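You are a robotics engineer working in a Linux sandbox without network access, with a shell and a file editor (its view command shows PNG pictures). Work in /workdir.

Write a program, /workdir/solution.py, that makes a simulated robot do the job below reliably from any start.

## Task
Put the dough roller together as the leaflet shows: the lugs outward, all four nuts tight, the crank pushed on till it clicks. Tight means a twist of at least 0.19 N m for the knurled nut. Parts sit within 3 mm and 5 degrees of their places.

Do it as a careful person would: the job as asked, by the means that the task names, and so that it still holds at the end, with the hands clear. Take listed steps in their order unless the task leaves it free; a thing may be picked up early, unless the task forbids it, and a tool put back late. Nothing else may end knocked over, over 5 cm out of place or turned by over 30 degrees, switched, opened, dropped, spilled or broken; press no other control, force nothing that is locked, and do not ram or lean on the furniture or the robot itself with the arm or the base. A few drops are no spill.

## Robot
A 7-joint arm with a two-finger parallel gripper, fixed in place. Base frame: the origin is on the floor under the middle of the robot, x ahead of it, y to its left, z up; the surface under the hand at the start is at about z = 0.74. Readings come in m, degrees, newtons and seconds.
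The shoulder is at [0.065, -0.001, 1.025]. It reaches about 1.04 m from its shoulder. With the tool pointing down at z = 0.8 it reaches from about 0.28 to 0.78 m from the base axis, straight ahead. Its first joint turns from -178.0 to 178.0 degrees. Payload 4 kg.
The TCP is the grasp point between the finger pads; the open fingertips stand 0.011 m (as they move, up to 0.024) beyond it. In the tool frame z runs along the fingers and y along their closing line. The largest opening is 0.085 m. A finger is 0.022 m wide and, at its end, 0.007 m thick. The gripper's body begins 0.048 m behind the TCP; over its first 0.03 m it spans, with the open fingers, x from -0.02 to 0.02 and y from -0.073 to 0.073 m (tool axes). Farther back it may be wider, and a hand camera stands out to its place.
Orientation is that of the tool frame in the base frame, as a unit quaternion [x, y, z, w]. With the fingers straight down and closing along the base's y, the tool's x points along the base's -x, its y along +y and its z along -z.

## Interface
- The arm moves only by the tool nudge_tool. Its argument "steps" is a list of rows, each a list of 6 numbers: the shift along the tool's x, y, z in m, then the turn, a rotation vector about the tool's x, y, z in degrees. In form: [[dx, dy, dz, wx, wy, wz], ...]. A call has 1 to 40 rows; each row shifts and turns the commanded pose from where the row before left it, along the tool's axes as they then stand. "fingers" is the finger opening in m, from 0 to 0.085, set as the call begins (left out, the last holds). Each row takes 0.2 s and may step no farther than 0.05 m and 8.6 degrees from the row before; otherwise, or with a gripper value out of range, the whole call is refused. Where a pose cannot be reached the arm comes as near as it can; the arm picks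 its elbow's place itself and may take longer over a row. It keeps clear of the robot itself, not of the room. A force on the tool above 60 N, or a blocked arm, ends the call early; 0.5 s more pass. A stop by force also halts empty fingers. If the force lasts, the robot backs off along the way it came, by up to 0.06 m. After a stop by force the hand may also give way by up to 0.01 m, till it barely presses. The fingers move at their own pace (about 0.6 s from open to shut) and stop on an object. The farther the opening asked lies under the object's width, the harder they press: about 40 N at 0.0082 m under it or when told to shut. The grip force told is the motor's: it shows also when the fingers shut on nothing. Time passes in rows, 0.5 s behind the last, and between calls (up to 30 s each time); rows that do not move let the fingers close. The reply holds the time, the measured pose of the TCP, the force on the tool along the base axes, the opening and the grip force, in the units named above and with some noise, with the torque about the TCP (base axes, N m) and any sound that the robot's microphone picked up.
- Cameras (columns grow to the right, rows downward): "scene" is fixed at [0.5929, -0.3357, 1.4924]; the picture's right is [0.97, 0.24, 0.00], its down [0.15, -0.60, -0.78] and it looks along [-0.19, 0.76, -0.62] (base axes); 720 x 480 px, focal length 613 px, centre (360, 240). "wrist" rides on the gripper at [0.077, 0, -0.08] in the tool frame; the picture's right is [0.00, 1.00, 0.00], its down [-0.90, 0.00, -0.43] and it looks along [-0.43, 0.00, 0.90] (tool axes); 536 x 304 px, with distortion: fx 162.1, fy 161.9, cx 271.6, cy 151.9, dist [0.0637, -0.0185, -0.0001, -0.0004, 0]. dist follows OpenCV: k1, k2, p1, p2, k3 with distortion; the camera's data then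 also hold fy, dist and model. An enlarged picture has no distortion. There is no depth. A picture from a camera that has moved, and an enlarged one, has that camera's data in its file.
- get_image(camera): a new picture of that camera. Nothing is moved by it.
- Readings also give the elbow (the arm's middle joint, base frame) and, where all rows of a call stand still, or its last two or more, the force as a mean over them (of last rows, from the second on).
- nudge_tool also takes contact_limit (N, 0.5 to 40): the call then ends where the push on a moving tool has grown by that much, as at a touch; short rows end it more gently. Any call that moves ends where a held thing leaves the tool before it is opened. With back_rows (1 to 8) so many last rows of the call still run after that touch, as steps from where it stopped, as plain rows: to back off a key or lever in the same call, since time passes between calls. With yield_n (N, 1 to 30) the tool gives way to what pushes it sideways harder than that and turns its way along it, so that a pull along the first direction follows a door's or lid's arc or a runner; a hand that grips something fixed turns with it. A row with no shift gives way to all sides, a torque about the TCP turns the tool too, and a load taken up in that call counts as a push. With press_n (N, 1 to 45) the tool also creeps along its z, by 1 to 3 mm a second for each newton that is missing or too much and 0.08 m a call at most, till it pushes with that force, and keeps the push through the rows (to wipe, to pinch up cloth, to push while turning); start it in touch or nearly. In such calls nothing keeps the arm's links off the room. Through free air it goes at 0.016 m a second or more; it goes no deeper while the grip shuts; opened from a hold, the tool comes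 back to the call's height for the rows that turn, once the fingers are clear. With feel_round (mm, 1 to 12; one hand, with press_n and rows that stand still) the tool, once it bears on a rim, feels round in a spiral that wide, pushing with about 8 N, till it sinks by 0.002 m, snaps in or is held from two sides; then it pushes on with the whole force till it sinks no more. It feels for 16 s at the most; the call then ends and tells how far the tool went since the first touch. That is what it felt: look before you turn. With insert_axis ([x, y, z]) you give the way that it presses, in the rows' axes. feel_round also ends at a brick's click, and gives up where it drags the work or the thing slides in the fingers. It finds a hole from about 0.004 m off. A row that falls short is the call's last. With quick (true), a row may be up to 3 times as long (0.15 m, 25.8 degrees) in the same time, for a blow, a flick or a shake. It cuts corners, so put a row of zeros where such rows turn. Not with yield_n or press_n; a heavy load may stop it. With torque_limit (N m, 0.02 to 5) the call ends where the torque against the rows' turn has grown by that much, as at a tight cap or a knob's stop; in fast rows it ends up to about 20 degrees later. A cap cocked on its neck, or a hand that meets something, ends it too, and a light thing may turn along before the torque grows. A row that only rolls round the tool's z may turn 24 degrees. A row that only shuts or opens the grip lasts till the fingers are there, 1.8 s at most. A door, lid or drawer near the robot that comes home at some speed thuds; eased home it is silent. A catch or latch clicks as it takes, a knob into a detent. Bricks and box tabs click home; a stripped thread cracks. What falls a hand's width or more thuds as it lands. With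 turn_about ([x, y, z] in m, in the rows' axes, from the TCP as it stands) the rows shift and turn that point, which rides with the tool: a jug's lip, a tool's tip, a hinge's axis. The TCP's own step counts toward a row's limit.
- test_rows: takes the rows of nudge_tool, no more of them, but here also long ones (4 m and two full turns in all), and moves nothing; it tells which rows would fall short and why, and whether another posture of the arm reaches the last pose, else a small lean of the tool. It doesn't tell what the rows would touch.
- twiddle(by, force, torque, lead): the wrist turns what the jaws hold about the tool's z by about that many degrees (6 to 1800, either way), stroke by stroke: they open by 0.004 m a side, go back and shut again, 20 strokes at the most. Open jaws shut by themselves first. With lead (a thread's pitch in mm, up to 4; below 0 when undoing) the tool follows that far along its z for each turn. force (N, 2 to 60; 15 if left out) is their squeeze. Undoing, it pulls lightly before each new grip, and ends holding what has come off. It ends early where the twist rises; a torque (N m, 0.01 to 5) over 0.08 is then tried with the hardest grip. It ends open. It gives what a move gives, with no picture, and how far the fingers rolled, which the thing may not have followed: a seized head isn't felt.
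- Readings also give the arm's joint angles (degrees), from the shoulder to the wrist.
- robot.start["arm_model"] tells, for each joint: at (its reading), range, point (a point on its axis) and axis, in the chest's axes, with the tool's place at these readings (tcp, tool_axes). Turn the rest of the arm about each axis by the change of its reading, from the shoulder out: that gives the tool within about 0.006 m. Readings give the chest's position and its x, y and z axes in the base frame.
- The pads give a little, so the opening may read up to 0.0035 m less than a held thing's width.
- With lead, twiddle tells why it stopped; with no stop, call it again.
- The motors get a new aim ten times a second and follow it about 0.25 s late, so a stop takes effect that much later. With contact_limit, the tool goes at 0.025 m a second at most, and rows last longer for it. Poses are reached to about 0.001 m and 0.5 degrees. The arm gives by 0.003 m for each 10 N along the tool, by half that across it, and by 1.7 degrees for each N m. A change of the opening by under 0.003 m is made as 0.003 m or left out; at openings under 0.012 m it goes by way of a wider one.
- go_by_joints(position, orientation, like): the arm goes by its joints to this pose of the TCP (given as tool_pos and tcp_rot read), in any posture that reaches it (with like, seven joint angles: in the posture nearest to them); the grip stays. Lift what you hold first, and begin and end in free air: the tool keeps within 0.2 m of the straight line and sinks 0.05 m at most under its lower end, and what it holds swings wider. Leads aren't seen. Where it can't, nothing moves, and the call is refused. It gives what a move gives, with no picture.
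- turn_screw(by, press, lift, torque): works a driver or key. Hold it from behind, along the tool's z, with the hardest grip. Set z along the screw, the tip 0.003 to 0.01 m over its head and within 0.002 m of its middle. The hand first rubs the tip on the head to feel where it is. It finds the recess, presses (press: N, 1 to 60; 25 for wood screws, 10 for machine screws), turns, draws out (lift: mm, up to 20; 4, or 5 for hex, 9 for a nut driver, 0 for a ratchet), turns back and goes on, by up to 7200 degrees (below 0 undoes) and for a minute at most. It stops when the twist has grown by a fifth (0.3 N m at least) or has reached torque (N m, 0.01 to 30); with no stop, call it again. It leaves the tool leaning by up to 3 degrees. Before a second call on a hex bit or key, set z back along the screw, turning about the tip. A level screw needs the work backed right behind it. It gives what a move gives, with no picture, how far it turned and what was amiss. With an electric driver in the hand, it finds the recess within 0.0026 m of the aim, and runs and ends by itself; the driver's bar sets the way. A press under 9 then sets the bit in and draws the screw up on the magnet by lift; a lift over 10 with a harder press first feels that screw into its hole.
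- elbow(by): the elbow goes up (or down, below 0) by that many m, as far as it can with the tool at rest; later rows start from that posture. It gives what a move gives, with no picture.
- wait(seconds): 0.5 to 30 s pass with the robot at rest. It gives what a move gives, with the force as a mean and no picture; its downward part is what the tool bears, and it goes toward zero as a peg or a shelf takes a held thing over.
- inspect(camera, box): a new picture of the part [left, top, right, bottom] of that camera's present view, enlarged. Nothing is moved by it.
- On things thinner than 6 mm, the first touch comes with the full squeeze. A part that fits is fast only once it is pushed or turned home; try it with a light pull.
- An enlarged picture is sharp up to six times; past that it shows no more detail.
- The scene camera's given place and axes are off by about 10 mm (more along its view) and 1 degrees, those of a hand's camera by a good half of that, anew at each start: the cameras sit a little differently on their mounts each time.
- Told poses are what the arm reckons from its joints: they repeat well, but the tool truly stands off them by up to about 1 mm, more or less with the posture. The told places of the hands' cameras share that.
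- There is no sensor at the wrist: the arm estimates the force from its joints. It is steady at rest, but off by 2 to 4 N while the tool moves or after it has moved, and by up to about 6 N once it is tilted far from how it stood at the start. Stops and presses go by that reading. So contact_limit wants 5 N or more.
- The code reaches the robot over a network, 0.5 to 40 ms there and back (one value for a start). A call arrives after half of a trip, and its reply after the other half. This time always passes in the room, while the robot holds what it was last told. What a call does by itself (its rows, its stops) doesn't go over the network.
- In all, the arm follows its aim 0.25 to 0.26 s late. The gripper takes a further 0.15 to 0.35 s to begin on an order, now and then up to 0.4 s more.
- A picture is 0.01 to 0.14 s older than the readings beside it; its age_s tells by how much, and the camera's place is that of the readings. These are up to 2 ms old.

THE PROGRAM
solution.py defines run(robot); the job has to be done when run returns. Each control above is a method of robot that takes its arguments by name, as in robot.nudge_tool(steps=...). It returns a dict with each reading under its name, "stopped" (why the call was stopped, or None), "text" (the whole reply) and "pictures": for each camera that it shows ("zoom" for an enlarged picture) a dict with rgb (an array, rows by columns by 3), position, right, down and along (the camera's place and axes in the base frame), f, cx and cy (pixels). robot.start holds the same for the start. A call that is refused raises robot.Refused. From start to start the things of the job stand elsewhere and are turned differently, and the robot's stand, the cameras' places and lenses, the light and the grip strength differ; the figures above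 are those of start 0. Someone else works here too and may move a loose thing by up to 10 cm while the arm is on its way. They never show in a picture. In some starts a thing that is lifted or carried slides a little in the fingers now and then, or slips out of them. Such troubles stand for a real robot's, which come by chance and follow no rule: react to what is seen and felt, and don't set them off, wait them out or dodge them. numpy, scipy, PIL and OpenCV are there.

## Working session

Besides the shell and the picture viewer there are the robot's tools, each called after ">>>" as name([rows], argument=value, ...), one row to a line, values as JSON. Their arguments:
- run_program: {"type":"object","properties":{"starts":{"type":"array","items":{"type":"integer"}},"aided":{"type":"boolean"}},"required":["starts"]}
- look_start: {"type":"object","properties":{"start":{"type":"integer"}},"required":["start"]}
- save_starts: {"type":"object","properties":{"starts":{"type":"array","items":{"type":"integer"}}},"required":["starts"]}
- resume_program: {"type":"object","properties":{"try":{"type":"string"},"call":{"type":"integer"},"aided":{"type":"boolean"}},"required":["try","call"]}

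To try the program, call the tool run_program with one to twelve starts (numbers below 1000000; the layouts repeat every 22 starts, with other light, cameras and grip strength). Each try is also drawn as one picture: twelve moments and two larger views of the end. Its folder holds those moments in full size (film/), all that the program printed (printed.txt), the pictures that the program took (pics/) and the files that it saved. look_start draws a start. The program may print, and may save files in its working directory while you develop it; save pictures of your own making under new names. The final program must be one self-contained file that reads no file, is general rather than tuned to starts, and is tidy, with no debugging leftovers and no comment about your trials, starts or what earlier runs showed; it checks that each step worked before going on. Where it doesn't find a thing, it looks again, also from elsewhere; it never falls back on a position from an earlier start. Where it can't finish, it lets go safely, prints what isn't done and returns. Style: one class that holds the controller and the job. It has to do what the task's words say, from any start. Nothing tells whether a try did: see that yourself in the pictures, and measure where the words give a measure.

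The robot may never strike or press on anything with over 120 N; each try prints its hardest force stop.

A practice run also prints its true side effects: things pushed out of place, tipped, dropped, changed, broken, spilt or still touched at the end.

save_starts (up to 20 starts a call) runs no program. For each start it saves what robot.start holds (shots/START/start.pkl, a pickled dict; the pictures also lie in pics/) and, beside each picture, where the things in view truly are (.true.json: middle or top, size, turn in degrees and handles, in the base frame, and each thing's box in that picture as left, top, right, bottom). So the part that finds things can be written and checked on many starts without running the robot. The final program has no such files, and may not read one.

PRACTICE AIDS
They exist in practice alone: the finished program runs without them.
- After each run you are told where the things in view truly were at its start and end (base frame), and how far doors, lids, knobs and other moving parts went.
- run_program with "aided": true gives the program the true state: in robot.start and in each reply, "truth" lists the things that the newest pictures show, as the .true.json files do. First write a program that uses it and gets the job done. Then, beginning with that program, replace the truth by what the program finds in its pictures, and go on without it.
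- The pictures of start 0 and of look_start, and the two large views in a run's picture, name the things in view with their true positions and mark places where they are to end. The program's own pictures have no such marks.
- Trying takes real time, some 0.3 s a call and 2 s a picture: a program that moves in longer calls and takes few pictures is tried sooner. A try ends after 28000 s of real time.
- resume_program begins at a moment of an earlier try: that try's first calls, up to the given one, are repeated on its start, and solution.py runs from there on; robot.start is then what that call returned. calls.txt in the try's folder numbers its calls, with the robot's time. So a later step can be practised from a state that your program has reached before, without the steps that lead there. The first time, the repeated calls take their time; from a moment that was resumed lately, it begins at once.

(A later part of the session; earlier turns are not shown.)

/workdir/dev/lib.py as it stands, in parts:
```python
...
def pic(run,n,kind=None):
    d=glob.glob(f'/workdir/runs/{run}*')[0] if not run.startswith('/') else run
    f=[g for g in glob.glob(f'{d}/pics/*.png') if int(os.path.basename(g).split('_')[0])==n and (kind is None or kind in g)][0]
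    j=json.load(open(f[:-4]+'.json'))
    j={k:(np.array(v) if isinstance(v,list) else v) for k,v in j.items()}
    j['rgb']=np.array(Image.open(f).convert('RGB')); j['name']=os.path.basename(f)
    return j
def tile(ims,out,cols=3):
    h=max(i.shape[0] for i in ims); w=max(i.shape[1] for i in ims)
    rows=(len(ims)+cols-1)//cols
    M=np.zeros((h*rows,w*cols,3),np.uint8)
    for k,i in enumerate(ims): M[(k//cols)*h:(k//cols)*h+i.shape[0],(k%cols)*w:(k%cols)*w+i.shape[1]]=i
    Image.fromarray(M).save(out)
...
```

```bash
cd /workdir; sed -n 300,620p src/f_job.py
```

```text
    def regrip_goals(self, part, seat):
        """Where to set a part down for a new grip: upright, so that it can go on to its seat; or turned halfway."""
        upright, *others = rests(part.kind)
        stands = self.free_stands(part)
        lying = shift(z=self.table) @ upright
        options = [grip for grip in grips_for(part.kind, lying, self.table) if grip.fits]
        hopes = [grip.cost + 8 * grip.skew + min(self.effort(place, grip) for place in seat) for grip in options]
        finals = []
        for k in np.argsort(hopes):
            if hopes[k] >= min([cost + 8 for _, cost in finals], default=np.inf) or len(finals) > 30:
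                break
            put = self.plan_put(part, options[k], seat)
            if put:
                finals.append((options[k], options[k].cost + 8 * options[k].skew + put.cost))
        places, obstacles = [], self.obstacles(part)
        for stand, cost in stands:
            for total, k in sorted((strain(self.arm, stand @ upright @ grip.pose) + final, k)
                                   for k, (grip, final) in enumerate(finals))[:4]:
                grip = finals[k][0]
                if total < np.inf and clearance(hand_shape(round(grip.width + 12)), stand @ upright @ grip.pose,
                                                obstacles) > AMPLE:
                    places.append(place_for(stand @ upright, 0.025 * UP, cost + total))
                    break
        halfway = [place_for(stand @ rest, 0.025 * UP, cost + 200) for stand, cost in stands for rest in others
                   if part.pose[2, 2] + 0.3 < rest[2, 2] < 0.5]
        return [goal for goal in (places, halfway) if goal]

    def plan_rescue(self, part):
        """The roomiest grip on a part in a tight place, to wriggle it out and set it down in the open."""
        obstacles, goal = self.obstacles(part), self.rest_goal(part)
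        grips = [grip for grip in grips_for(part.kind, part.pose, self.table, part.askew)
                 if strain(self.arm, part.pose @ grip.pose) < 25]
        grips.sort(key=lambda grip: 0.2 * MM * grip.cost - clearance(hand_shape(round(grip.width + 6)),
                                                                     part.pose @ grip.pose, obstacles, 0.01))
        for grip in grips[:20]:
            legs = self.plan_put(part, grip, goal) and wriggle(self.arm, part, grip, obstacles)
            pick = legs and self.plan_call(part, grip, part.pose, (6,), legs, legs)
            if pick:
                return Record(part=part, grip=grip, pick=pick, goal=goal, final=False, cost=pick.cost)
        return None

    def choose(self, kind, seat):
        """The best part of a kind and its grip: straight to the seat if that goes well, else to a new grip."""
        parts = [part for part in self.loose if part.kind == kind]
        best = None
        for part in parts:
            best = self.plan_carry(part, seat, best.cost if best else np.inf) or best
        if best is None or best.cost > 40 and not any(part.regrips for part in parts):
            for part in parts:
                for goal in self.regrip_goals(part, seat):
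                    plan = self.plan_carry(part, goal, best.cost - 10 if best else np.inf)
                    if plan:
                        best = plan
                        break
        return best or next(filter(None, (self.plan_rescue(part) for part in parts if not part.regrips)), None)

    # ------------------------------------------------------------ looking

    def picture(self, points=None):
        """A picture of the hand camera; given points, the part that shows them, enlarged."""
        if points is None:
            picture = self.robot.get_image(camera="wrist")["pictures"]["wrist"]
        else:
            seen = carry(inverse(self.tool @ self.camera @ self.mount), points)
            rays = np.clip(seen[:, :2] / np.maximum(seen[:, 2:], 0.02), -1.7, 1.7)
            square = (rays ** 2).sum(1, keepdims=True)
            k1, k2 = self.lens["dist"][:2]
            size = np.array(self.lens["rgb"].shape[1::-1], float)
            pixels = np.clip(rays * (1 + k1 * square + k2 * square ** 2) * self.lens["f"]
                             + (self.lens["cx"], self.lens["cy"]), 0, size)
            half = size / 2 * np.clip((np.ptp(pixels, axis=0) / size).max(), 1 / 5.9, 0.98)
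            middle = np.clip((pixels.min(0) + pixels.max(0)) / 2, half, size - half)
            window = np.r_[middle - half, middle + half].tolist()
            picture = self.robot.inspect(camera="wrist", box=window)["pictures"]["zoom"]
        view = paint(make_view(picture), self.table_colour)
        view.pose, view.tool = view.told @ self.mount, view.told @ inverse(self.camera)
        opening = self.held.grip.width if self.held else self.reply["opening"] / MM
        view.hand = (hand_shape(round(opening), False), view.tool)
        view.blockers = [view.hand] + self.obstacles()
        if points is None:
            self.table_colour = view.table
        return view

    def go_and_face(self, point, distance, slopes=(0, 15, 30, 45), bearing=180, spin=0):
        """Points the camera at a point. Bearing (where the camera stands) and spin (where the picture's
        top is) count from the direction away from the robot. Tells whether there was a way."""
        outward = heading(point - self.arm.shoulder)
        for slope in slopes:
            along = -(turn("z", outward + bearing) @ turn("y", slope))[:3, 2]
            right = unit(np.cross(along, turn("z", outward + spin)[:3, 0]))
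            camera = shift(*point - distance * along)
            camera[:3, :3] = np.column_stack([right, np.cross(along, right), along])
            tool = camera @ inverse(self.camera)
            way = strain(self.arm, tool) < 30 and self.plan_way(tool, [[]], 85)
            if way and tool[2, 3] > self.table + 0.24:
                self.fly(way.poses)
                self.descend(way.poses, 0)
                return True
        return False

    def spot_frame(self, view):
        """The frame's rough pose in a picture, or None."""
        best = (None, 0.3)
        for middle, area in blobs(view, "green", self.table + 0.06, whole=False)[:3]:
            if area > 3e-3:
                poses = [shift(*middle[:2], self.table) @ turn("z", yaw) for yaw in range(0, 360, 5)]
                best = max(best, locate(shape_of("frame"), [view], poses, 0.13, 0.004)[0], key=lambda fit: fit[1])
        return best[0]

    def find_frame(self):
        """Finds the frame and the leaflet: in the scene picture, else by looking round with the hand camera."""
        for azimuth in (None, 20, 60, -20, 100, -60):
            if azimuth is None:
                view = paint(make_view(self.robot.get_image(camera="scene")["pictures"]["scene"]))
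            elif self.go_and_face(carry(turn("z", azimuth), (0.55, 0, self.table)), 0.48):
                view = self.picture()
            rough = self.spot_frame(view)
            if rough is not None and self.calibrate(rough):
                break
        else:
            raise LookupError("the frame was not found")
        view.blockers.append((shape_of("frame"), rough))
        poses = [rough @ shift(x, 0.21) @ turn("z", yaw) for x in (-0.3, 0, 0.3) for yaw in range(-24, 25, 3)]
        leaflet, mark = locate(shape_of("leaflet"), [view], poses, 0.16, 0.005)[0]
        if mark > 0.2:
            self.fixed.append(thing("leaflet", self.frame.pose @ inverse(rough) @ leaflet))

    def calibrate(self, rough):
        """Measures the frame, and how the hand camera sits on its mount, from several sides; tells if it could."""
        shape = shape_of("frame")
        self.go_and_face(carry(rough, shape.middle), 0.36)
        pose = self.spot_frame(self.picture())
        if pose is None:
            return False
        views = []
        for distance, slopes, bearing, spin in ((0.36, (0, 15), 180, 0), (0.36, (35, 25, 15), 110, -30),
                                                (0.3, (5, 15, 25), 200, -100), (0.36, (35, 25, 15), 250, 30),
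                                                (0.3, (5, 15, 25), 160, 100), (0.28, (10, 0), 0, 0)):
            if self.go_and_face(carry(pose, shape.middle), distance, slopes, bearing, spin):
                views.append(self.picture(carry(pose, shape.middle + (shape.vertices - shape.middle) * 1.15)))
                views[-1].blockers = [views[-1].hand]

        def place(x, view):
            return pose @ twist(x[:6]), view.told @ twist(x[6:])

        spread = [0.01, 0.01, 0.002, 0.001, 0.001, 0.05] + [0.006] * 3 + [0.012] * 3
        x, share, _ = fit_edges(shape, views, place, spread, np.array([14, 10, 7, 5, 3, 2, 1, 1]) * MM)
        if share < 0.45:
            return False
        self.frame, self.mount = thing("frame", pose @ twist(x[:6])), twist(x[6:])
        self.fixed.append(self.frame)
        self.table = self.frame.pose[2, 3]
        self.ground = list(carry(self.frame.pose, shape.vertices)[:, :2])
        return True

    def support(self, shape, pose):
        """How far a shape hovers over the table or the things on it; below zero, how far it reaches into them."""
        return min(lowest(shape, pose) - self.table, clearance(shape, pose, self.obstacles()))

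    def recognise(self, kinds, spot, views):
        """Enters the part of one of these kinds that the pictures show near a spot; with one picture, if upright."""
        askew, found = len(views) > 1, []
        for kind in kinds:
            shape = shape_of(kind)
            fits = locate(shape, views, lying_poses(kind, spot, self.table, not askew), doubt(kinds),
                          0.0015 if kind in ROLLERS else 0.0008, 24 if askew else 3, askew)
            for pose, mark in sorted(fits, key=lambda fit: 30 * askew * abs(self.support(shape, fit[0])) - fit[1]):
                if (mark > SURE and max(in_sight(shape, pose, view) for view in views) > 0.5
                        and self.support(shape, pose) > -0.005
                        and (kind not in ROLLERS or any(roller_kind(pose, view) == kind for view in views))):
                    if kind in ("spacer", "bridge") and pose[2, 2] < 0:
                        pose = pose @ shift(z=shape.high[2]) @ turn("x", 180)
                    found.append((sum(evidence(shape, pose, view, mark) for view in views), thing(kind, pose, askew)))
                    break
        if found:
            self.add(max(found, key=lambda entry: entry[0])[1])

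    def picture_for(self, kinds, spot):
        return self.picture(around(spot, doubt(kinds) + max(shape_of(kind).radius for kind in kinds)))

    def look_closely(self, kind, ray):
        """Looks from several sides for a part that lies somewhere along a line of sight, any way up."""
        spot, wide, close = ray[0], [], []
        for slopes, bearing in (((30, 20), 90), ((30, 20), 270), ((0, 15, 30), 180), ((45, 35), 150), ((45, 35), 210)):
            if len(close) < 3 and self.go_and_face(spot, 0.38, slopes, bearing):
                wide.append(self.picture())
                spot = triangulate(ray, COLOUR_OF[kind], wide)
                close.insert(0, self.picture_for([kind], spot))
        if close:
            self.recognise([kind], spot, close)

    def add(self, part):
        """Enters a part in the list of loose ones; under a roller, looks for the cradle."""
        if any(item.kind == part.kind and gap(item.pose, part.pose)[0] < 0.003 for item in self.loose):
            return
        middle = carry(part.pose, part.shape.middle)
        self.loose = [item for item in self.loose
                      if np.linalg.norm(carry(item.pose, item.shape.middle) - middle) > 0.02] + [part]
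        self.ground.append(middle[:2])
        if part.kind in ROLLERS and abs(part.pose[2, 3] - self.table - CRADLE_AXIS * MM) < 0.003:
            view = self.picture(around(middle, 0.17))
            under = shift(*part.pose[:2, 3], self.table) @ turn("z", heading(part.pose[:3, 0]))
            pose, mark = max((fit_lying(shape_of("cradle"), under @ shift(0, side * CRADLE_LANE * MM), [view],
                                        np.array([3, 2, 1]) * MM) for side in (-1, 1)), key=lambda fit: fit[1])
            if mark > 0.3 or not any(item.kind == "cradle" for item in self.fixed):
                self.fixed = [item for item in self.fixed if item.kind != "cradle"] + [thing("cradle", pose)]

    def scan(self):
        """Brings the list of loose parts up to date with a wide picture, which it gives.

        After a mishap, parts may lie any way up and are left to the closer look of a search.
        """
        view = self.picture()
        self.loose = [part for part in self.loose if not is_missing(part.shape, part.pose, view)]
        for colour, least, most, kinds in PATCHES if self.mishap is None else ():
            tried = []
            while True:
                view.blockers = [view.hand] + self.obstacles()
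                spots = [spot for spot, area in blobs(view, colour, self.table + 0.015)
                         if least < area < most and self.within_range(spot, view, tried)]
                if not spots:
                    break
                tried.append(spots[0])
                self.recognise(kinds, spots[0], [self.picture_for(kinds, spots[0])])
        return view

    def within_range(self, spot, view, tried):
        return (np.linalg.norm(spot - self.frame.pose[:3, 3]) < 0.75 and np.linalg.norm(spot - view.pose[:3, 3]) < 0.62
                and all(np.linalg.norm(spot - other) > 0.025 for other in tried))

    def missing(self):
        """The kinds of which not all parts have been found."""
        known = [item.kind for item in self.fixed + self.loose]
        return [kind for kind in STEPS if known.count(kind) < len(seats_for(kind))]

    def search(self):
        """Looks over the table from one station after another, till no part is missing."""
        self.leave()
        self.set_fingers(85)
        stations = list(carry(self.frame.pose, [(x, y, 0) for x, y in STATIONS]))
        for spin in (0, 80, -80):
            tried = {kind: [] for kind in STEPS}
            for station in stations if self.mishap is None else [self.mishap] + stations:
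                if self.missing() and self.go_and_face(station, 0.42, spin=spin):
                    view = self.scan()
                    for kind in self.missing() if self.mishap is not None else ():
                        self.follow_up(kind, view, tried[kind])
            if self.mishap is None:
                self.mishap = stations[0]
        self.unfound = set(self.missing())
        if not self.unfound:
            self.mishap = None

    def follow_up(self, kind, view, tried):
        """Looks closely at the patches in a wide picture that might be a missing part, the likeliest first."""
        colour, least, most, _ = next(patch for patch in PATCHES if kind in patch[3])
        view.blockers = [view.hand] + self.obstacles()
        middle, eye = self.frame.pose[:3, 3], view.pose[:3, 3]
        spots = [spot for bare, reach in ((0.1, np.inf), (0, 0.3))
                 for spot, area in blobs(view, colour, self.table + 0.01, bare=bare)
                 if 0.5 * least < area < 3 * most and np.linalg.norm(spot - middle) < reach]
        for spot in sorted(spots, key=lambda spot: np.linalg.norm(spot - self.mishap)):
            if kind in self.missing() and self.within_range(spot, view, tried):
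                tried.append(spot)
                self.look_closely(kind, np.linspace(spot, spot + (eye - spot) * 0.2 / (eye - spot)[2], 50))

    def sight_lying(self, part):
        """Measures a lying part from close by; tells whether it is still there."""
        middle = carry(part.pose, part.shape.middle)
        view = self.picture(carry(part.pose, part.shape.vertices) * 1.4 - 0.4 * middle)
        view.blockers = [view.hand] + self.obstacles(part)
        pose, mark = fit_lying(part.shape, part.pose, [view], np.array([4, 3, 2, 1, 0.6]) * MM)
        poses = [shift(*middle) @ turn("z", yaw) @ shift(*-middle) @ part.pose for yaw in range(-12, 13, 4)]
        other, other_mark = locate(part.shape, [view], poses, 0.02, 0.0008, tries=1)[0]
        part.pose = other if other_mark > mark + 0.03 else pose
        return max(mark, other_mark) > 0.35

    def sight_held(self, also=np.zeros((0, 3))):
        """Measures how the held part sits in the fingers, where it may have slid; gives the picture.

        A part that cannot be made out there counts as askew.
        """
        part = self.held
        corners = carry(self.tool @ inverse(part.grip.pose), part.shape.vertices)
        view = self.picture(np.vstack([corners * 1.3 - 0.3 * corners.mean(0), also]))
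        pivot = shift(z=(5 + finger_rise(part.grip.width)) * MM)

        def place(x, view):
            return view.tool @ pivot @ twist(x) @ inverse(pivot) @ inverse(part.grip.pose), view.pose

        near = [0.001, 0.0001, 0.001, 0.0005, 0.02, 0.0005]
        wide = [0.005, 0.0001, 0.005, 0.0005, 0.15, 0.0005]
        x, share, _ = fit_edges(part.shape, [view], place, near, np.array([2, 1.5, 1, 0.5, 0.4]) * MM)
        for across, along, pitch in SLIDES:
            other, other_share, _ = fit_edges(part.shape, [view], place, wide, np.array([4, 2.5, 1.5, 0.8, 0.4]) * MM,
                                              [across * MM, 0, along * MM, 0, np.radians(pitch), 0], most=200)
            if other_share > share + 0.04:
                x, share = other, other_share
        part.askew = share < 0.25
        if not part.askew:
            part.grip.pose = inverse(place(x, view)[0]) @ view.tool
        view.blockers.append((part.shape, view.tool @ inverse(part.grip.pose)))
        return view

    def sight_frame(self, view):
        """The frame's pose as this picture has it."""
        def place(x, view):
            return self.frame.pose @ twist(x), view.pose

        view.blockers = [entry for entry in view.blockers if entry[0] is not self.frame.shape]
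        spread = [0.0007] * 3 + [0.001] * 3
        x, _, _ = fit_edges(self.frame.shape, [view], place, spread, np.array([2, 1, 0.6, 0.4]) * MM)
        return place(x, view)[0]

    def sight_put(self, put):
        """Corrects the tool's pose at the seat by a picture of both the held part and the frame."""
        part = self.held
        mouth = carry(self.tool @ inverse(part.grip.pose), part.shape.middle) - 0.01 * unit(put.goal.entry)
        view = self.sight_held(around(mouth, 0.035))
        put.tool = self.sight_frame(view) @ inverse(self.frame.pose) @ put.place @ part.grip.pose
```

```bash
cd /workdir; sed -n 620,920p src/f_job.py
```

```text
    def sight_seated(self, kind, put):
        """The part that is in this seat or on its way in, if there is one."""
        shape, seat, back = shape_of(kind), put.goal.seat, unit(put.goal.entry)
        poses = [seat @ twin for twin in twins(kind)] if kind == "crank" else [seat]
        corners = np.vstack([carry(pose, shape.vertices) for pose in poses])
        view = self.picture(np.vstack([corners, around(corners.mean(0) + 0.005 * back, 0.045)]))
        seen = self.sight_frame(view) @ inverse(self.frame.pose)
        view.blockers = [view.hand] + [(other, seen @ pose) for other, pose in self.obstacles()]
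        pose = max(poses, key=lambda pose: colour_match(shape, seen @ pose, view))
        play, swing = 0.002 if kind in ROLLERS else 0.0003, 0.1 if kind == "crank" else 0.005
        spread = [play, 0.0003, 0.0003, swing, 0.005, 0.005, 0.002]
        best, least = None, 0.3
        for short in np.arange(0, np.linalg.norm(put.goal.entry), 0.004):
            def place(x, view, short=short):
                return seen @ shift(*back * (short + x[6])) @ pose @ twist(x[:6]), view.pose

            x, share, count = fit_edges(shape, [view], place, spread, np.array([2.5, 1.5, 1, 0.5]) * MM, most=200)
            mark = np.sqrt(share * colour_match(shape, place(x, view)[0], view)) * count / (count + 10)
            if mark > least:
                best, least = thing(kind, inverse(seen) @ place(x, view)[0]), mark + 0.05
        return best

    # ------------------------------------------------------------ handling

    def grasp(self, part, call):
        """Goes the last stretch down to a part and shuts the fingers on it."""
        grip, way = call.grip, call.empty
        tool = part.pose @ grip.pose
        self.way = [tool, tool @ inverse(way[0]) @ way[1]] + way[2:]
        self.bad_grips.append(tool)
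        self.move([self.way[1]])
        if self.follow([tool], 0.005, contact_limit=8):
            self.move([tool], 0.002, contact_limit=8)
        self.set_fingers(0)
        if abs(self.reply["opening"] / MM - grip.width + 1) > 3:
            self.set_fingers(call.opening)
            raise RuntimeError(f"the fingers did not close on the {part.kind} as they should")
        self.bad_grips.pop()
        miss = inverse(tool) @ self.tool
        sits = twist(np.r_[miss[:3, 3], rotation_vector(miss)] * (1, 0, 1, 0, 1, 0))
        part.grip, self.held = Record(pose=grip.pose @ sits, width=grip.width), part

    def pick(self, plan):
        """Takes up a part as planned; tells whether it was still there to be taken."""
        part, call = plan.part, plan.pick
        self.fly(call.empty)
        if self.reply["opening"] < 0.08:
            self.set_fingers(85)
        known = list(self.loose)
        self.scan()
        if list(map(id, known)) != list(map(id, self.loose)):
            return False
        self.set_fingers(call.opening)
        self.descend(call.empty)
        there = self.sight_lying(part)
        distance, angle = gap(part.pose, call.place)
        if there and (distance > 0.005 or angle > 5 and part.kind != "nut"):
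            return False
        if there:
            if part.kind == "nut":
                part.pose[:3, :3] = call.place[:3, :3]
            self.grasp(part, call)
            self.way = [self.tool, part.pose @ inverse(call.place) @ call.loaded[1]] + call.loaded[2:]
        else:
            self.mishap = part.pose[:3, 3]
        self.loose = [item for item in self.loose if item is not part]
        self.leave()
        return there

    def release(self, put):
        """Opens the fingers a little and draws them off the part."""
        self.held = None
        self.way = [pose @ inverse(put.empty[0]) @ self.tool for pose in put.empty]
        self.set_fingers(put.opening)
        self.move([self.way[1]], 0.01)

    def set_down(self, goals):
        """Sets the held part down at the first of these goals that its grip allows, or else anyhow."""
        part, self.put = self.held, None
        goals = goals + [self.rest_goal(part)]
        put = next(filter(None, (self.plan_put(part, part.grip, goal) for goal in goals)), None)
        if put is None:
            raise RuntimeError(f"there is no way to set the {part.kind} down")
        self.fly(put.loaded)
        self.descend(put.loaded)
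        self.follow([shift(z=-0.004) @ put.tool], 0.003, contact_limit=6)
        part.pose, part.askew, part.regrips = put.goal.pose, False, part.regrips + 1
        self.loose.append(part)
        self.release(put)

    def take(self, kind, seat):
        """Ends with a part of this kind in the hand, in a grip that suits the seat."""
        for _ in range(12):
            if set(self.missing()) - (self.unfound - {kind}):
                self.search()
            plan = self.choose(kind, seat)
            if plan is None:
                break
            if self.pick(plan):
                if plan.final:
                    return
                self.sight_held()
                self.set_down([plan.goal])
        raise LookupError(f"no {kind} was found that could be taken")

    def line_up(self, seat):
        """Brings the held part before the mouth of its seat; tells whether its grip allows that."""
        part = self.held
        self.sight_held()
        if part.askew:
            return False
        for _ in range(4):
            put = self.plan_put(part, part.grip, seat)
            if put is None:
                return False
            self.put, seat, entry, planned = put, [put.goal], put.goal.entry, put.tool
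            self.go_before(put.loaded)
            self.sight_put(put)
            distance, angle = gap(put.tool, planned)
            if distance < 0.0025 and angle < 2:
                self.way = put.loaded = [put.tool, shift(*entry) @ put.tool] + put.loaded[2:]
                self.settle(put.loaded[1], unit(entry))
                return True
        raise RuntimeError(f"the {part.kind} does not keep still in the fingers")

    def short_of(self, put):
        return (self.tool[:3, 3] - put.tool[:3, 3]) @ unit(put.goal.entry)

    def way_round(self, put):
        """The way to shift a part that has caught: a block outward, a roller off its gear or off its collar."""
        if self.held.kind in ROLLERS:
            return self.frame.pose[:3, 0] * (1 if self.short_of(put) > 0.018 else -1)
        return put.place[:3, 0] * (self.held.kind in BLOCKS)

    def slide_in(self, put, rest=0.0):
        """Moves the part along its way in till it bears, with no more than rest left; feels round if it catches."""
        back = unit(put.goal.entry)
        line = put.tool
        for attempt in range(5):
            if attempt in (1, 3):
                line = shift(*self.way_round(put) * 0.8 * MM) @ line
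                self.follow([shift(*back * (self.short_of(put) + 0.002)) @ line], 0.002)
            elif attempt == 2:
                self.read(self.robot.nudge_tool(steps=[[0.0] * 6] * 3, press_n=8, feel_round=3,
                                                insert_axis=(-back @ self.tool[:3, :3]).tolist()))
                line = shift(*-back * self.short_of(put)) @ self.tool
            if self.short_of(put) > rest - 0.001:
                self.follow([shift(*back * (rest - 0.003)) @ line], 0.004, contact_limit=6)
            if self.short_of(put) < rest + 0.0015:
                return
        raise RuntimeError(f"the {self.held.kind} did not go in")

    def bed_roller(self, put):
        """Lays the roller into its bearings, midway between them, so that the next blocks pass its ends."""
        self.slide_in(put)
        self.sight_put(put)
        axis = self.frame.pose[:3, 0]
        for _ in range(6):
            if abs((self.tool[:3, 3] - put.tool[:3, 3]) @ axis - 0.2 * MM) < 0.35 * MM:
                break
            bedded = shift(*axis * 0.2 * MM) @ put.tool
            self.move([shift(z=0.004) @ bedded, bedded], 0.002)

    def twiddle(self, put, height, degrees, torque):
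        """Turns on the nut that stands so high over its seat; tells whether it resisted as a tight one does."""
        if self.short_of(put) > height + 1.5 * MM:
            self.move([shift(*put.tool[:3, 3] + height * UP - self.tool[:3, 3]) @ self.tool], 0.003)
        stop = self.read(self.robot.twiddle(by=degrees, force=15, torque=torque, lead=PITCH / MM))
        self.way = [pose @ inverse(put.empty[0]) @ self.tool for pose in put.empty]
        slipped = re.search(r"at about ([\d.]+) N m", stop or "")
        if stop and "torque asked" not in stop and not (slipped and float(slipped[1]) > 1.3 * TIGHT):
            raise RuntimeError(f"the nut could not be turned ({stop})")
        return bool(stop)

    def screw_down(self, put):
        """Sets the nut on its thread and turns it till it twice resists with well over the twist called tight."""
        if self.short_of(put) > THREAD + 0.0015:
            self.slide_in(put, THREAD)
        self.held, stops, height = None, 0, self.short_of(put)
        for _ in range(16):
            if self.twiddle(put, height, 360, 1.6 * TIGHT):
                stops += 1 + self.twiddle(put, height, 90, 2.4 * TIGHT)
            if stops >= 2:
                return
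            if self.short_of(put) < -0.004:
                break
            height = max(height - PITCH, -0.5 * MM)
        raise RuntimeError("the nut did not get tight")

    def push(self, way, force):
        """Moves slowly this way till the force has grown by so much; tells whether it did."""
        return bool(self.follow([shift(*way * (6 + force) * MM) @ self.tool], 1.2 * MM, contact_limit=force))

    def press_on(self, put):
        """Pushes the crank on till it clicks, tries it with a light pull and pushes it home again."""
        back = unit(put.goal.entry)
        self.clicked = False
        self.slide_in(put, 0.004)
        for force in (8, 16, 28, 40):
            self.push(-back, force)
            if self.clicked:
                break
        else:
            self.read(self.robot.nudge_tool(steps=[[0.0] * 6] * 10, press_n=45,
                                            insert_axis=(-back @ self.tool[:3, :3]).tolist()))
            self.follow([put.tool], 0.003)
        fast = self.push(back, 6) and self.short_of(put) < 0.005
        self.push(-back, min(40, force + 4))
        if not self.clicked and not (fast and self.short_of(put) < 0.001):
            raise RuntimeError("the crank did not click home")

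    def check_seat(self, kind, driven):
        """Looks whether a part sits in the seat last aimed at; takes hold of one that is only on its way in."""
        put = self.put
        self.set_fingers(put.opening)
        if gap(self.tool, put.empty[1])[0] > 0.02:
            self.go_before(put.empty)
        part = self.sight_seated(kind, put)
        if part is None:
            self.put = None
            return False
        back = unit(put.goal.entry)
        short = (part.pose[:3, 3] - put.goal.seat[:3, 3]) @ back
        upside_down = kind == "nut" and short < -0.003
        if driven and short < 0.002 and not upside_down:
            part.pose[:3, 3] = put.goal.seat[:3, 3]
            self.fixed.append(part)
            return True
        part.pose = shift(*back * short) @ put.goal.seat
        self.grasp(part, put)
        self.way = put.loaded
        if upside_down:
            part.grip.pose = shift(z=0.0208) @ turn("x", 180) @ part.grip.pose
            raise RuntimeError("the nut is upside down")
        return False

    def fit(self, kind, pose, entry):
        """Puts one part into its seat, and sees that it is there."""
        insert = {"nut": self.screw_down, "crank": self.press_on, "driving roller": self.bed_roller,
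                  "idle roller": self.bed_roller}.get(kind, self.slide_in)
        self.put, driven = None, False
        for attempt in range(12):
            seat = self.seat_goal(kind, pose @ turn("x", 11.25 * attempt * (kind == "idle roller")), entry)
            try:
                at_seat = self.put and not self.held
                if at_seat and self.check_seat(kind, driven or insert == self.slide_in):
                    return
                driven = False
                if not self.held:
                    at_seat = False
                    self.take(kind, seat)
                if at_seat or self.line_up(seat):
                    insert(self.put)
                    driven = True
                    self.release(self.put)
                else:
                    self.set_down(self.regrip_goals(self.held, seat))
            except (RuntimeError, self.robot.Refused) as trouble:
                print(f"{kind}: {trouble}")
                self.back_out()
        raise LookupError(f"no way was found to fit the {kind}")

    def let_go(self):
        """Puts down what the hand holds: at a free spot, else on whatever lies under it."""
        try:
            self.set_down([])
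        except (RuntimeError, self.robot.Refused) as trouble:
            print(f"letting go: {trouble}")
            self.back_out()
        if self.held:
            self.held, self.way = None, []
            self.follow([shift(z=self.table - self.tool[2, 3]) @ self.tool], contact_limit=6)
            self.set_fingers(self.reply["opening"] / MM + 12)

    def run(self):
        try:
            self.find_frame()
            for kind in STEPS:
                for pose, entry in seats_for(kind):
                    self.fit(kind, pose, entry)
            print("The dough roller is put together.")
        except Exception as trouble:
            fitted = [item.kind for item in self.fixed]
            left = {kind: len(seats_for(kind)) - fitted.count(kind) for kind in STEPS}
            print(f"Not finished: {trouble}. Still to fit:",
                  ", ".join(f"{count} x {kind}" for kind, count in left.items() if count))
            if self.held:
                self.let_go()
        self.back_out()


def run(robot):
    DoughRollerJob(robot).run()
```

```bash
cd /workdir; cat runs/020_start1000/printed.txt; ls runs/020_start1000; ls runs/020_start1000/pics | grep png | tr '\n' ' '; cat dev/show.py; cat dev/hooks.py; cat build.sh
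```

```text
bush: the bush has left the fingers
Not finished: no bush was found that could be taken. Still to fit: 1 x bush, 1 x driving roller, 2 x spacer, 1 x idle roller, 2 x pressure block, 2 x bridge, 4 x nut, 1 x crank
calls.txt
film
film.png
pics
printed.txt
solution.py
000_scene.png 000_wrist.png 001_scene.png 005_wrist.png 008_zoom.png 012_zoom.png 018_zoom.png 024_zoom.png 030_zoom.png 036_zoom.png 043_wrist.png 044_zoom.png 045_zoom.png 046_zoom.png 047_zoom.png 048_zoom.png 049_zoom.png 050_zoom.png 051_zoom.png 052_zoom.png 053_zoom.png 054_zoom.png 055_zoom.png 056_zoom.png 061_wrist.png 062_zoom.png 063_zoom.png 064_zoom.png 065_zoom.png 066_zoom.png 071_wrist.png 076_wrist.png 077_zoom.png 078_zoom.png 083_wrist.png 084_zoom.png 089_wrist.png 094_wrist.png 099_wrist.png 104_wrist.png 105_zoom.png 111_wrist.png 112_zoom.png 119_wrist.png 120_zoom.png 126_wrist.png 127_zoom.png 130_wrist.png 131_zoom.png 137_wrist.png 138_zoom.png 144_wrist.png 145_zoom.png 150_wrist.png 151_zoom.png 154_zoom.png 161_zoom.png 165_zoom.png 176_zoom.png 181_wrist.png 184_zoom.png 195_wrist.png 200_wrist.png 201_zoom.png 206_wrist.png 207_zoom.png 213_wrist.png 214_zoom.png 218_wrist.png 222_wrist.png 223_zoom.png 229_wrist.png 230_zoom.png 235_wrist.png 236_zoom.png 242_wrist.png 243_zoom.png 249_wrist.png 250_zoom.png 255_wrist.png 256_zoom.png 262_wrist.png 266_wrist.png 267_zoom.png 272_wrist.png 273_zoom.png 279_wrist.png 280_zoom.png import sys,glob; sys.path.insert(0,'/workdir/dev')
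from lib import *
# show.py RUN cols item... ; item = oNNN (overlay) or pNNN (program picture number as printed)
d=glob.glob(f'/workdir/runs/{sys.argv[1]}*')[0]; ims=[]
P=sorted(glob.glob(d+'/pics/*.png'),key=lambda f:int(os.path.basename(f).split('_')[0]))
P=[f for f in P if not os.path.basename(f).startswith('000_')]
for it in sys.argv[3:]:
    z=1
    if '*' in it: it,z=it.split('*'); z=float(z)
    fs=sorted(glob.glob(f'{d}/o{int(it[1:]):03d}_*.jpg')) if it[0]=='o' else [P[int(it[1:])-1]] if it[0]=='p' else sorted(glob.glob(d+'/film/*'))[int(it[1:]):][:1]
    for f in fs:
        im=np.array(Image.open(f).convert('RGB'))
        if z!=1: im=cv2.resize(im,None,fx=z,fy=z,interpolation=cv2.INTER_CUBIC if z>1 else cv2.INTER_AREA)
        cv2.putText(im,os.path.basename(f)[:-4],(3,12),0,.4,(255,255,0),1); ims.append(im)
tile(ims,'/workdir/dev/m.png',int(sys.argv[2]))


# ================================================================ development hooks (never in the final program)
import time as _time, pickle as _pickle
from PIL import Image as _Image
_KIND={'brass bush':'bush','spacer block':'spacer','pressure block':'pressure block','knurled nut':'nut','bearing bridge':'bridge','crank':'crank','driving roller':'driving roller','idle roller':'idle roller'}
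_S=Record(n=0,pics=0,job=None,truth=[],depth=0,fits=[])
import builtins as _b
_LOG=[None]
def _p(*a):
    if _LOG[0] is None: _LOG[0]=open('log.txt','w')
    _b.print(f'[{_S.n:3d}|{_S.pics:3d}]'+' '*_S.depth,*a,flush=True,file=_LOG[0])
def print(*a,**k):
    _p('!!',*a); _b.print(f'[{_S.n}|{_S.pics}]',*[str(x)[:160] for x in a],flush=True)
def _r(v,k=1): return np.round(np.asarray(v,float),k).tolist()
def _inframe(pose):
    r=inverse(_S.job.frame.pose)@pose
    return f'{_r(r[:3,3]*1000)} yaw {heading(r[:3,0]):.1f} tilt {angle_between(r[:3,2],UP):.1f}'
def _desc(tool):
    j=posture(_S.job.arm,tool); z=_S.job.frame.pose[:3,:3].T@-tool[:3,2]
    return f"lean {angle_between(tool[:3,2],-UP):.0f}>{heading(z):.0f} j4 {j[3]:.0f} j7 {j[6]:.0f}"
def _overlay(view,items,name):
    im=view.rgb.copy()
    for sh,pose in items:
        b=view.blockers; view.blockers=[e for e in b if e[0] is not sh]
        e=visible_edges(sh,pose,view,300); view.blockers=b
        for p,o in zip(e.pixels,e.outline):
            cv2.circle(im,(int(round(p[0]*16)),int(round(p[1]*16))),12,(255,0,255) if o else (0,255,255),-1,cv2.LINE_AA,4)
    _Image.fromarray(im).save(f'o{_S.pics:03d}_{name}.jpg',quality=88)
class _Spy:
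    def __init__(s,robot): s.r=robot; s.start=robot.start; s.Refused=robot.Refused
    def __getattr__(s,name):
        f=getattr(s.r,name)
        def call(**k):
            _S.n+=1
            try: r=f(**k)
            except Exception as e:
                _p('REFUSED',name,e); raise
            if r.get('pictures'): _S.pics+=1
            if r.get('truth'): _S.truth=r['truth']
            o={a:b for a,b in k.items() if a not in('steps','position','orientation','like','camera','box')}
            odd=[l for l in r['text'].split('\n') if l.split(':')[0] not in ('clock','tool_pos','tcp_rot','wrist_force','mean force','torque','opening','grip_force','joint angles','elbow','chest position','chest axes',"joints allow a turn about the tool's z of") and l.strip() and not l.startswith('truth')]
            if name in('nudge_tool','go_by_joints','twiddle','wait') and (VERBOSE or r['stopped'] or name=='twiddle' or 'heard' in r['text'] or 'press_n' in o):
                _p('   .',name,len(k.get('steps',[])),{a:(_r(b,3)) for a,b in o.items()},'t',r['clock'],'F',r['wrist_force'],'T',r['torque'],'op',r['opening'],r['grip_force'],'j',_r(r['joint angles'],0),'|',' / '.join(odd).split('; the commanded')[0].replace('the force on the tool changed by as much as was asked','touch')[:300])
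            return r
        return call
def _wrap(name,after=None,before=None):
    f=getattr(DoughRollerJob,name)
    def g(self,*a,**k):
        _S.job=self
        if before: before(self,*a,**k)
        t=_time.process_time()
        r=f(self,*a,**k)
        _S.cpu=_time.process_time()-t
        if after: after(self,r,*a,**k)
        return r
    setattr(DoughRollerJob,name,g)
_fe=fit_edges
def fit_edges(*a,**k):
    r=_fe(*a,**k); _S.fit=r; _S.fits.append(r); _S.views=a[1]; return r
_fl=fit_lying
def fit_lying(*a,**k):
    r=_fl(*a,**k); _S.mark=r[1]; _S.__dict__.setdefault('lmarks',[]).append(round(r[1],2)); return r
_lo=locate
def locate(shape,views,*a,**k):
    r=_lo(shape,views,*a,**k); _S.__dict__.setdefault('marks',[]).append([round(q[1],2) for q in r[:3]]); _S.view=views[0]; return r
def _vs_truth(part):
    c=carry(part.pose,part.shape.middle)
    T=[t for t in _S.truth if _KIND.get(t['name'])==part.kind]
    if not T: return ''
    t=min(T,key=lambda t:np.linalg.norm(c-t['centre'])); return f"err {_r((c-t['centre'])*1000)} yaw {heading(part.pose[:3,0]):.1f} vs {t['yaw']} tilt {t['tilt']}"
def _cal(self,r,rough):
    _p('calibrated',len(_S.views),'views share',round(_S.fit[1],2),'frame',_r(self.frame.pose[:3,3],4),round(heading(self.frame.pose[:3,0]),2),'x',_r(_S.fit[0]*1000))
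    for i,v in enumerate(_S.views): _overlay(v,[(self.frame.shape,self.frame.pose)],f'cal{i}')
_wrap('calibrate',_cal)
def _id(self,r,kinds,middle,views):
    r=_S.added
    _p('recognise',len(views),kinds,_r(carry(inverse(self.frame.pose),middle)*1000,0),_S.marks,'->',r and (r.kind,_inframe(r.pose),_vs_truth(r)),f'{_S.cpu:.1f}s')
    if r and (OVERLAYS>1 or len(views)>1):
        for i,v in enumerate(views): _overlay(v,[(r.shape,r.pose)],f'id{i}')
_wrap('add',None,lambda self,part:setattr(_S,'added',part))
_wrap('recognise',_id,lambda *a:(setattr(_S,'marks',[]),setattr(_S,'added',None)))
_wrap('scan',lambda self,r:(_S.pre_scan!=len(self.loose) or self.missing()) and _p('scan',_S.pre_scan,'->',len(self.loose),'missing',self.missing()),lambda self:setattr(_S,'pre_scan',len(self.loose)))
_wrap('search',lambda self,r:_p('searched; unfound',self.unfound,[(t.kind,_inframe(t.pose)) for t in self.fixed if t.kind in ('cradle','leaflet')]),lambda self:_p('search',self.missing(),'mishap',self.mishap is not None and _r(carry(inverse(self.frame.pose),self.mishap)*1000,0)))
_wrap('set_down',lambda self,r,goals:_p('set down',self.loose[-1].kind,_inframe(self.loose[-1].pose),_desc(self.way[0])))
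def _ch(self,r,kind,seat):
    _p('choose',kind,r and f"{'seat' if r.final else 'STAGE'} w{r.grip.width:.0f} cost {r.cost:.0f} at {_inframe(r.part.pose)} {_desc(r.pick.tool)}",f'{_S.cpu:.1f}s')
_wrap('choose',_ch)
def _sl(self,r,part):
    _p('sight_lying',r,_S.lmarks,_inframe(part.pose),_vs_truth(part)); _overlay(_S.views[0],[(part.shape,part.pose)],'lying')
_wrap('sight_lying',_sl,lambda *a:setattr(_S,'lmarks',[]))
def _sh(self,r,*a):
    pose=r.tool@inverse(self.held.grip.pose); d=inverse(self.held.grip.pose)@_S.pre_grip; m=carry(inverse(self.held.grip.pose),self.held.shape.middle)-carry(inverse(_S.pre_grip),self.held.shape.middle)
    _p('sight_held share',round(_S.fits[0][1],2),round(max(f[1] for f in _S.fits),2),_S.fits[0][2],'moved',_r(m*1000,1),round(np.degrees(rotation_vector(d)[1]),1),f'{_S.cpu:.1f}s',_inframe(pose),_vs_truth(Record(kind=self.held.kind,shape=self.held.shape,pose=pose)))
    if not a: _overlay(r,[(self.held.shape,pose)],'held')
def _shb(self,*a): _S.pre_grip=self.held.grip.pose; _S.fits=[]
_wrap('sight_held',_sh,_shb)
def _ss(self,r,kind,put):
    _p('sight_seated',kind,[round(float(f[1]),2) for f in _S.fits[1:]][:8],r and (_r(self.frame.pose[:3,:3].T@(r.pose[:3,3]-put.goal.seat[:3,3])*1000,2),round(colour_match(r.shape,r.pose,_S.views[0]),2),_vs_truth(r)))
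    _overlay(_S.views[0],[(shape_of(kind),r.pose if r else put.goal.seat)],'seated')
_wrap('sight_seated',_ss,lambda *a:setattr(_S,'fits',[]))
_wrap('bed_roller',lambda self,r,put:_p('bedded off',_r(self.frame.pose[:3,:3].T@(self.tool[:3,3]-put.tool[:3,3])*1000,2)))
def _sf(self,r,view):
    _p('sight_frame share',round(_S.fit[1],2),_S.fit[2],'x',_r(_S.fit[0]*1000,2))
    if self.held: _overlay(view,[(self.frame.shape,r),(self.held.shape,view.tool@inverse(self.held.grip.pose))],'frame')
_wrap('sight_frame',_sf)
_wrap('settle',lambda self,r,pose,back:_p('settled',_r(self.frame.pose[:3,:3].T@(self.tool[:3,3]-pose[:3,3])*1000,2),round(gap(self.tool,pose)[1],2),_desc(pose)))
_wrap('short_of',lambda self,r,put:_S.__dict__.get('last_short')!=_S.n and (setattr(_S,'last_short',_S.n) or 1) and _p('short',round(r*1000,2),'off',_r(self.frame.pose[:3,:3].T@(self.tool[:3,3]-put.tool[:3,3])*1000,2),'F',_r(self.frame.pose[:3,:3].T@self.reply['wrist_force'])))
_wrap('fit',lambda self,r,kind,*a:_p('== fitted',kind,'clock',self.reply['clock']))
_S.states={}
def _pic(self,view,points=None):
    _S.states[_S.pics]=dict(pose=view.pose,tool=view.tool,opening=round(self.held.grip.width if self.held else self.reply['opening']/MM),table_colour=self.table_colour,table=self.table,
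        fixed=[(t.kind,t.pose) for t in self.fixed],loose=[(t.kind,t.pose) for t in self.loose],held=self.held and (self.held.kind,self.held.grip.pose,self.held.grip.width))
_wrap('picture',_pic)
_wrap('recognise',lambda self,r,*a:_S.states[_S.pics].update(call=('recognise',a[:2],len(a[2]))))
_wrap('sight_lying',None,lambda self,part:setattr(_S,'pre',(part.kind,part.pose)))
_wrap('sight_lying',lambda self,r,part:_S.states[_S.pics].update(call=('lying',_S.pre)))
_wrap('move',lambda self,r,poses,*a,**k:VERBOSE and len(a) and a[0]==0.002 and _p('  miss',_r(self.frame.pose[:3,:3].T@(self.tool[:3,3]-poses[-1][:3,3])*1000,2),round(gap(self.tool,poses[-1])[1],2)))
_run=run
def run(robot):
    t=_time.time()
    try: _run(_Spy(robot))
    except Exception as e:
        import traceback; _p(traceback.format_exc()); print('CRASH',repr(e),traceback.extract_tb(e.__traceback__)[-1][1:3])
    finally: _pickle.dump(_S.states,open('states.pkl','wb')); print('END wall',round(_time.time()-t),'cpu',round(_time.process_time()),'fitted',len([t for t in _S.job.fixed if t.kind in STEPS]),'clock',_S.job.reply['clock'])

def _odd(r): return ' / '.join(l for l in r['text'].split('\n') if l.split(':')[0] not in ('clock','tool_pos','tcp_rot','wrist_force','mean force','torque','opening','grip_force','joint angles','elbow','chest position','chest axes',"joints allow a turn about the tool's z of") and l.strip() and not l.startswith('truth'))
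def _show(j,tag):
    F=inverse(j.frame.pose); t=F@j.tool; r=j.reply
    _p('X',tag,'t',r['clock'],'pos',np.round(t[:3,3]*1000,2).tolist(),'yaw',round(heading(t[:3,1]),1),'lean',round(angle_between(t[:3,2],-UP),2),'F',np.round(F[:3,:3]@r['wrist_force'],1).tolist(),'T',r['torque'],'op',r['opening'],'|',_odd(r)[:300])
def _truth(j,name):
    r=j.robot.get_image(camera='wrist')
    for t in r.get('truth',[]):
        if name in t['name']: _p('X   truth',t['name'],np.round(carry(inverse(j.frame.pose),t['centre'])*1000,1).tolist(),t['yaw'],t['tilt'])
#!/bin/bash
# ./build.sh            -> the final program;  ./build.sh dev [python statements] -> with tracing hooks
cd /workdir
cat src/*.py > solution.py
if [ "$1" = dev ]; then cat dev/hooks.py >> solution.py; printf 'VERBOSE=False\nOVERLAYS=1\n%s\n' "$2" >> solution.py; fi
python3 -m py_compile solution.py && wc -l solution.py
```

```bash
cd /workdir; cat dev/lib.py; cat dev/replan.py; sed -n 170,290p runs/020_start1000/calls.txt | cut -c1-150
```

```text
import glob,json,os,sys
import numpy as np, cv2
from PIL import Image
NS={}
def load_src(names=None):
    src=''.join(open(f).read() for f in sorted(glob.glob('/workdir/src/*.py')) if names is None or os.path.basename(f)[0] in names)
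    open('/tmp/_sol.py','w').write(src)
    exec(compile(src,'/tmp/_sol.py','exec'),NS)
    return NS
def pic(run,n,kind=None):
    d=glob.glob(f'/workdir/runs/{run}*')[0] if not run.startswith('/') else run
    f=[g for g in glob.glob(f'{d}/pics/*.png') if int(os.path.basename(g).split('_')[0])==n and (kind is None or kind in g)][0]
    j=json.load(open(f[:-4]+'.json'))
    j={k:(np.array(v) if isinstance(v,list) else v) for k,v in j.items()}
    j['rgb']=np.array(Image.open(f).convert('RGB')); j['name']=os.path.basename(f)
    return j
def tile(ims,out,cols=3):
    h=max(i.shape[0] for i in ims); w=max(i.shape[1] for i in ims)
    rows=(len(ims)+cols-1)//cols
    M=np.zeros((h*rows,w*cols,3),np.uint8)
    for k,i in enumerate(ims): M[(k//cols)*h:(k//cols)*h+i.shape[0],(k%cols)*w:(k%cols)*w+i.shape[1]]=i
    Image.fromarray(M).save(out)
def overlay(view,items,z=1,crop=None,label=None):
    im=cv2.resize(view.rgb,None,fx=z,fy=z,interpolation=cv2.INTER_CUBIC) if z!=1 else view.rgb.copy()
    for k,(sh,pose) in enumerate(items):
        e=NS['visible_edges'](sh,pose,view,1500)
        for p,o in zip(e.pixels,e.outline):
            q=(p+0.5)*z-0.5
            cv2.circle(im,(int(round(q[0]*16)),int(round(q[1]*16))),10,(255,0,255) if o else (0,255,255),-1,cv2.LINE_AA,4)
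    if label: cv2.putText(im,label,(3,12),cv2.FONT_HERSHEY_SIMPLEX,0.4,(255,255,0),1)
    return im
def dimfit(build,dims,free,views,place,spread,x0,reaches,verbose=True):
    """joint fit of pose numbers and dimensions; build(dims)->shape"""
    from scipy.spatial import cKDTree
    g=NS; x=np.array(x0,float); dims=dict(dims); spread=np.array(spread,float)
    for reach in reaches:
        sh=build(dims); D=[]
        key=lambda s:np.c_[s.points*1000,np.abs(s.tangents)*0.3,(s.left+s.right)*0.3]
        for k in free:
            s2=build({**dims,k:dims[k]+0.003})
            dd,i=cKDTree(key(s2)).query(key(sh)); d=(s2.points[i]-sh.points)/0.003; d[dd>0.02]=0; D.append(d)
        rows=[]
        for v in views:
            pose,v.pose=place(x,v); e=g['visible_edges'](sh,pose,v,800)
            if len(e.points)<6: continue
            px=int(np.clip(np.ceil(reach*np.median(e.scale)),2,45)); off,st=g['edge_peaks'](v,e,px)
            def ac(xx,P):
                po,ca=place(xx,v); return ((g['project'](v,g['carry'](g['inverse'](ca)@po,P))-e.pixels)*e.normals).sum(1)
            J=[ac(x+s,e.points)*1e3 for s in np.diag(spread*1e-3)]+[ac(x,e.points+d[e.index]*1e-3)*1e3*3 for d in D]
            rows.append((np.column_stack(J),off,st,px,e))
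        n=len(x)+len(free); mv=np.zeros(n)
        for nar in (0.7,0.5,0.35,0.25):
            H=np.eye(n); b=-(np.r_[x/spread,np.zeros(len(free))]+mv); R=[]
            for J,off,st,px,e in rows:
                m=off-(J@mv)[:,None]; w=st**2/(st**2+36)/(1+(m/max(0.7,px*nar))**2)**2
                pk=np.arange(len(m)),(w*np.sqrt(st)).argmax(1); ww=w[pk]*np.where(e.outline,1,.5)
                H+=J.T@(J*ww[:,None]); b+=J.T@(ww*m[pk]); R.append(np.median(np.abs(m[pk])))
            mv+=np.linalg.solve(H,b)
        x=x+mv[:len(x)]*spread
        for k,d in zip(free,mv[len(x):]): dims[k]+=3*d
    if verbose: print({k:round(float(dims[k]),2) for k in free},'res',np.round(R,2))
    for v in views: v.pose=place(x,v)[1]
    return x,dims
"""replan.py RUN [pic]: a job object in the state of a run's picture"""
import sys,pickle,time; sys.path.insert(0,'/workdir/dev')
from lib import *
globals().update(load_src())
class Fake: pass
def job_at(run,n=None):
    d=glob.glob(f'/workdir/runs/{run}*')[0]; S=pickle.load(open(d+'/states.pkl','rb')); st=S[n or max(S)]
    s=int(d.split('start')[-1]); r=Fake(); r.start=pickle.load(open(f'/workdir/shots/{s%22 if s%22<20 else 0}/start.pkl','rb'))
    job=DoughRollerJob(r); job.fixed=[thing(*e) for e in st['fixed']]; job.loose=[thing(*e) for e in st['loose']]
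    job.frame=job.fixed[0]; job.table=st['table']; job.ground=list(carry(job.frame.pose,job.frame.shape.vertices)[:,:2])
    seen={}
    for q in S.values():
        for k,p in q['loose']: seen[tuple(np.round(p[:2,3],2))]=p[:2,3]
    job.ground+=list(seen.values())
    return job
def describe(job,tool):
    j=posture(job.arm,tool); z=job.frame.pose[:3,:3].T@-tool[:3,2]
    return f"lean {angle_between(tool[:3,2],-UP):.0f}->{heading(z):.0f} "+(f"j4 {j[3]:.0f} j7 {j[6]:.0f}" if j is not None else 'OUT')
def inframe(job,pose):
    r=inverse(job.frame.pose)@pose
    return f'{np.round(r[:3,3]*1000).tolist()} yaw {heading(r[:3,0]):.0f} tilt {angle_between(r[:3,2],UP):.0f}'
170 280.9 s nudge_tool
171 280.9 s get_image
172 280.9 s inspect
173 282.3 s nudge_tool
174 283.4 s nudge_tool
175 288.1 s go_by_joints
176 289.8 s nudge_tool
177 289.8 s get_image
178 289.9 s inspect
179 291.3 s nudge_tool
180 292.2 s nudge_tool
181 294.9 s go_by_joints
182 296.0 s nudge_tool
183 296.0 s get_image
184 296.0 s inspect
185 301.8 s nudge_tool
186 304.8 s go_by_joints
187 305.7 s nudge_tool
188 305.7 s get_image
189 306.4 s nudge_tool
190 309.1 s go_by_joints
191 310.6 s nudge_tool
192 310.6 s get_image
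193 310.7 s inspect
194 311.8 s nudge_tool
195 312.8 s nudge_tool
196 317.9 s go_by_joints
197 319.6 s nudge_tool
198 319.6 s get_image
199 319.7 s inspect
200 320.8 s nudge_tool
201 321.7 s nudge_tool
202 324.4 s go_by_joints
203 325.7 s nudge_tool
204 325.7 s get_image
205 325.8 s inspect
206 328.4 s nudge_tool
207 329.1 s nudge_tool
208 336.1 s go_by_joints
209 337.6 s nudge_tool
210 337.6 s get_image
211 337.6 s inspect
212 339.1 s nudge_tool
213 340.0 s nudge_tool
214 346.6 s go_by_joints
215 348.3 s nudge_tool
216 348.3 s get_image
217 348.3 s inspect
218 349.8 s nudge_tool
219 350.9 s nudge_tool
220 354.4 s go_by_joints
221 355.7 s nudge_tool
222 355.7 s get_image
223 355.8 s inspect
224 358.0 s nudge_tool
225 358.7 s nudge_tool
226 364.5 s go_by_joints
227 365.4 s nudge_tool
228 365.4 s get_image
229 366.2 s nudge_tool
230 368.8 s go_by_joints
231 370.2 s nudge_tool
232 370.2 s get_image
233 370.3 s inspect
234 371.4 s nudge_tool
235 372.5 s nudge_tool
236 377.1 s go_by_joints
237 378.8 s nudge_tool
238 378.8 s get_image
239 378.8 s inspect
240 380.1 s nudge_tool
241 381.0 s nudge_tool
242 383.7 s go_by_joints
243 385.0 s nudge_tool
244 385.0 s get_image
245 385.1 s inspect
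246 391.3 s nudge_tool
247 392.0 s nudge_tool
```

```bash
cd /workdir; cat > dev/pics.py <<'EOF'
import sys; sys.path.insert(0,'/workdir/dev')
from lib import *
run=sys.argv[1]; ims=[]
for n in sys.argv[3:]:
    p=pic(run,int(n)); im=p['rgb'].copy(); cv2.putText(im,p['name'],(3,12),0,.4,(255,255,0),1); ims.append(im)
tile(ims,'/workdir/dev/m.png',int(sys.argv[2]))
EOF
python3 dev/pics.py 020_start1000 3 181 184 195 200 201 206 207 213 214 218 222 223; wc -l runs/020_start1000/calls.txt; sed -n 112,170p runs/020_start1000/calls.txt | tr '\n' ';'
```

```text
247 runs/020_start1000/calls.txt
112 157.9 s inspect;113 163.9 s nudge_tool;114 171.3 s go_by_joints;115 173.5 s nudge_tool;116 173.5 s get_image;117 173.6 s inspect;118 174.7 s nudge_tool;119 175.7 s nudge_tool;120 184.0 s go_by_joints;121 185.7 s nudge_tool;122 185.7 s get_image;123 185.7 s inspect;124 191.2 s nudge_tool;125 192.1 s nudge_tool;126 196.9 s go_by_joints;127 196.9 s get_image;128 197.0 s inspect;129 199.3 s nudge_tool;130 203.4 s nudge_tool;131 203.4 s inspect;132 204.2 s nudge_tool;133 207.1 s nudge_tool;134 208.2 s nudge_tool;135 209.7 s nudge_tool;136 213.4 s nudge_tool;137 213.4 s inspect;138 218.7 s go_by_joints;139 221.0 s nudge_tool;140 221.0 s inspect;141 223.3 s nudge_tool;142 225.4 s nudge_tool;143 227.5 s nudge_tool;144 229.6 s nudge_tool;145 231.7 s nudge_tool;146 237.0 s nudge_tool;147 239.3 s nudge_tool;148 241.0 s nudge_tool;149 241.7 s nudge_tool;150 241.7 s inspect;151 248.1 s nudge_tool;152 252.4 s go_by_joints;153 253.9 s nudge_tool;154 253.9 s get_image;155 255.3 s nudge_tool;156 259.4 s nudge_tool;157 259.4 s inspect;158 260.2 s nudge_tool;159 263.1 s nudge_tool;160 264.2 s nudge_tool;161 265.5 s nudge_tool;162 266.6 s nudge_tool;163 269.9 s nudge_tool;164 271.4 s nudge_tool;165 274.9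 s go_by_joints;166 275.8 s nudge_tool;167 275.8 s get_image;168 276.6 s nudge_tool;169 279.3 s go_by_joints;170 280.9 s nudge_tool;
```

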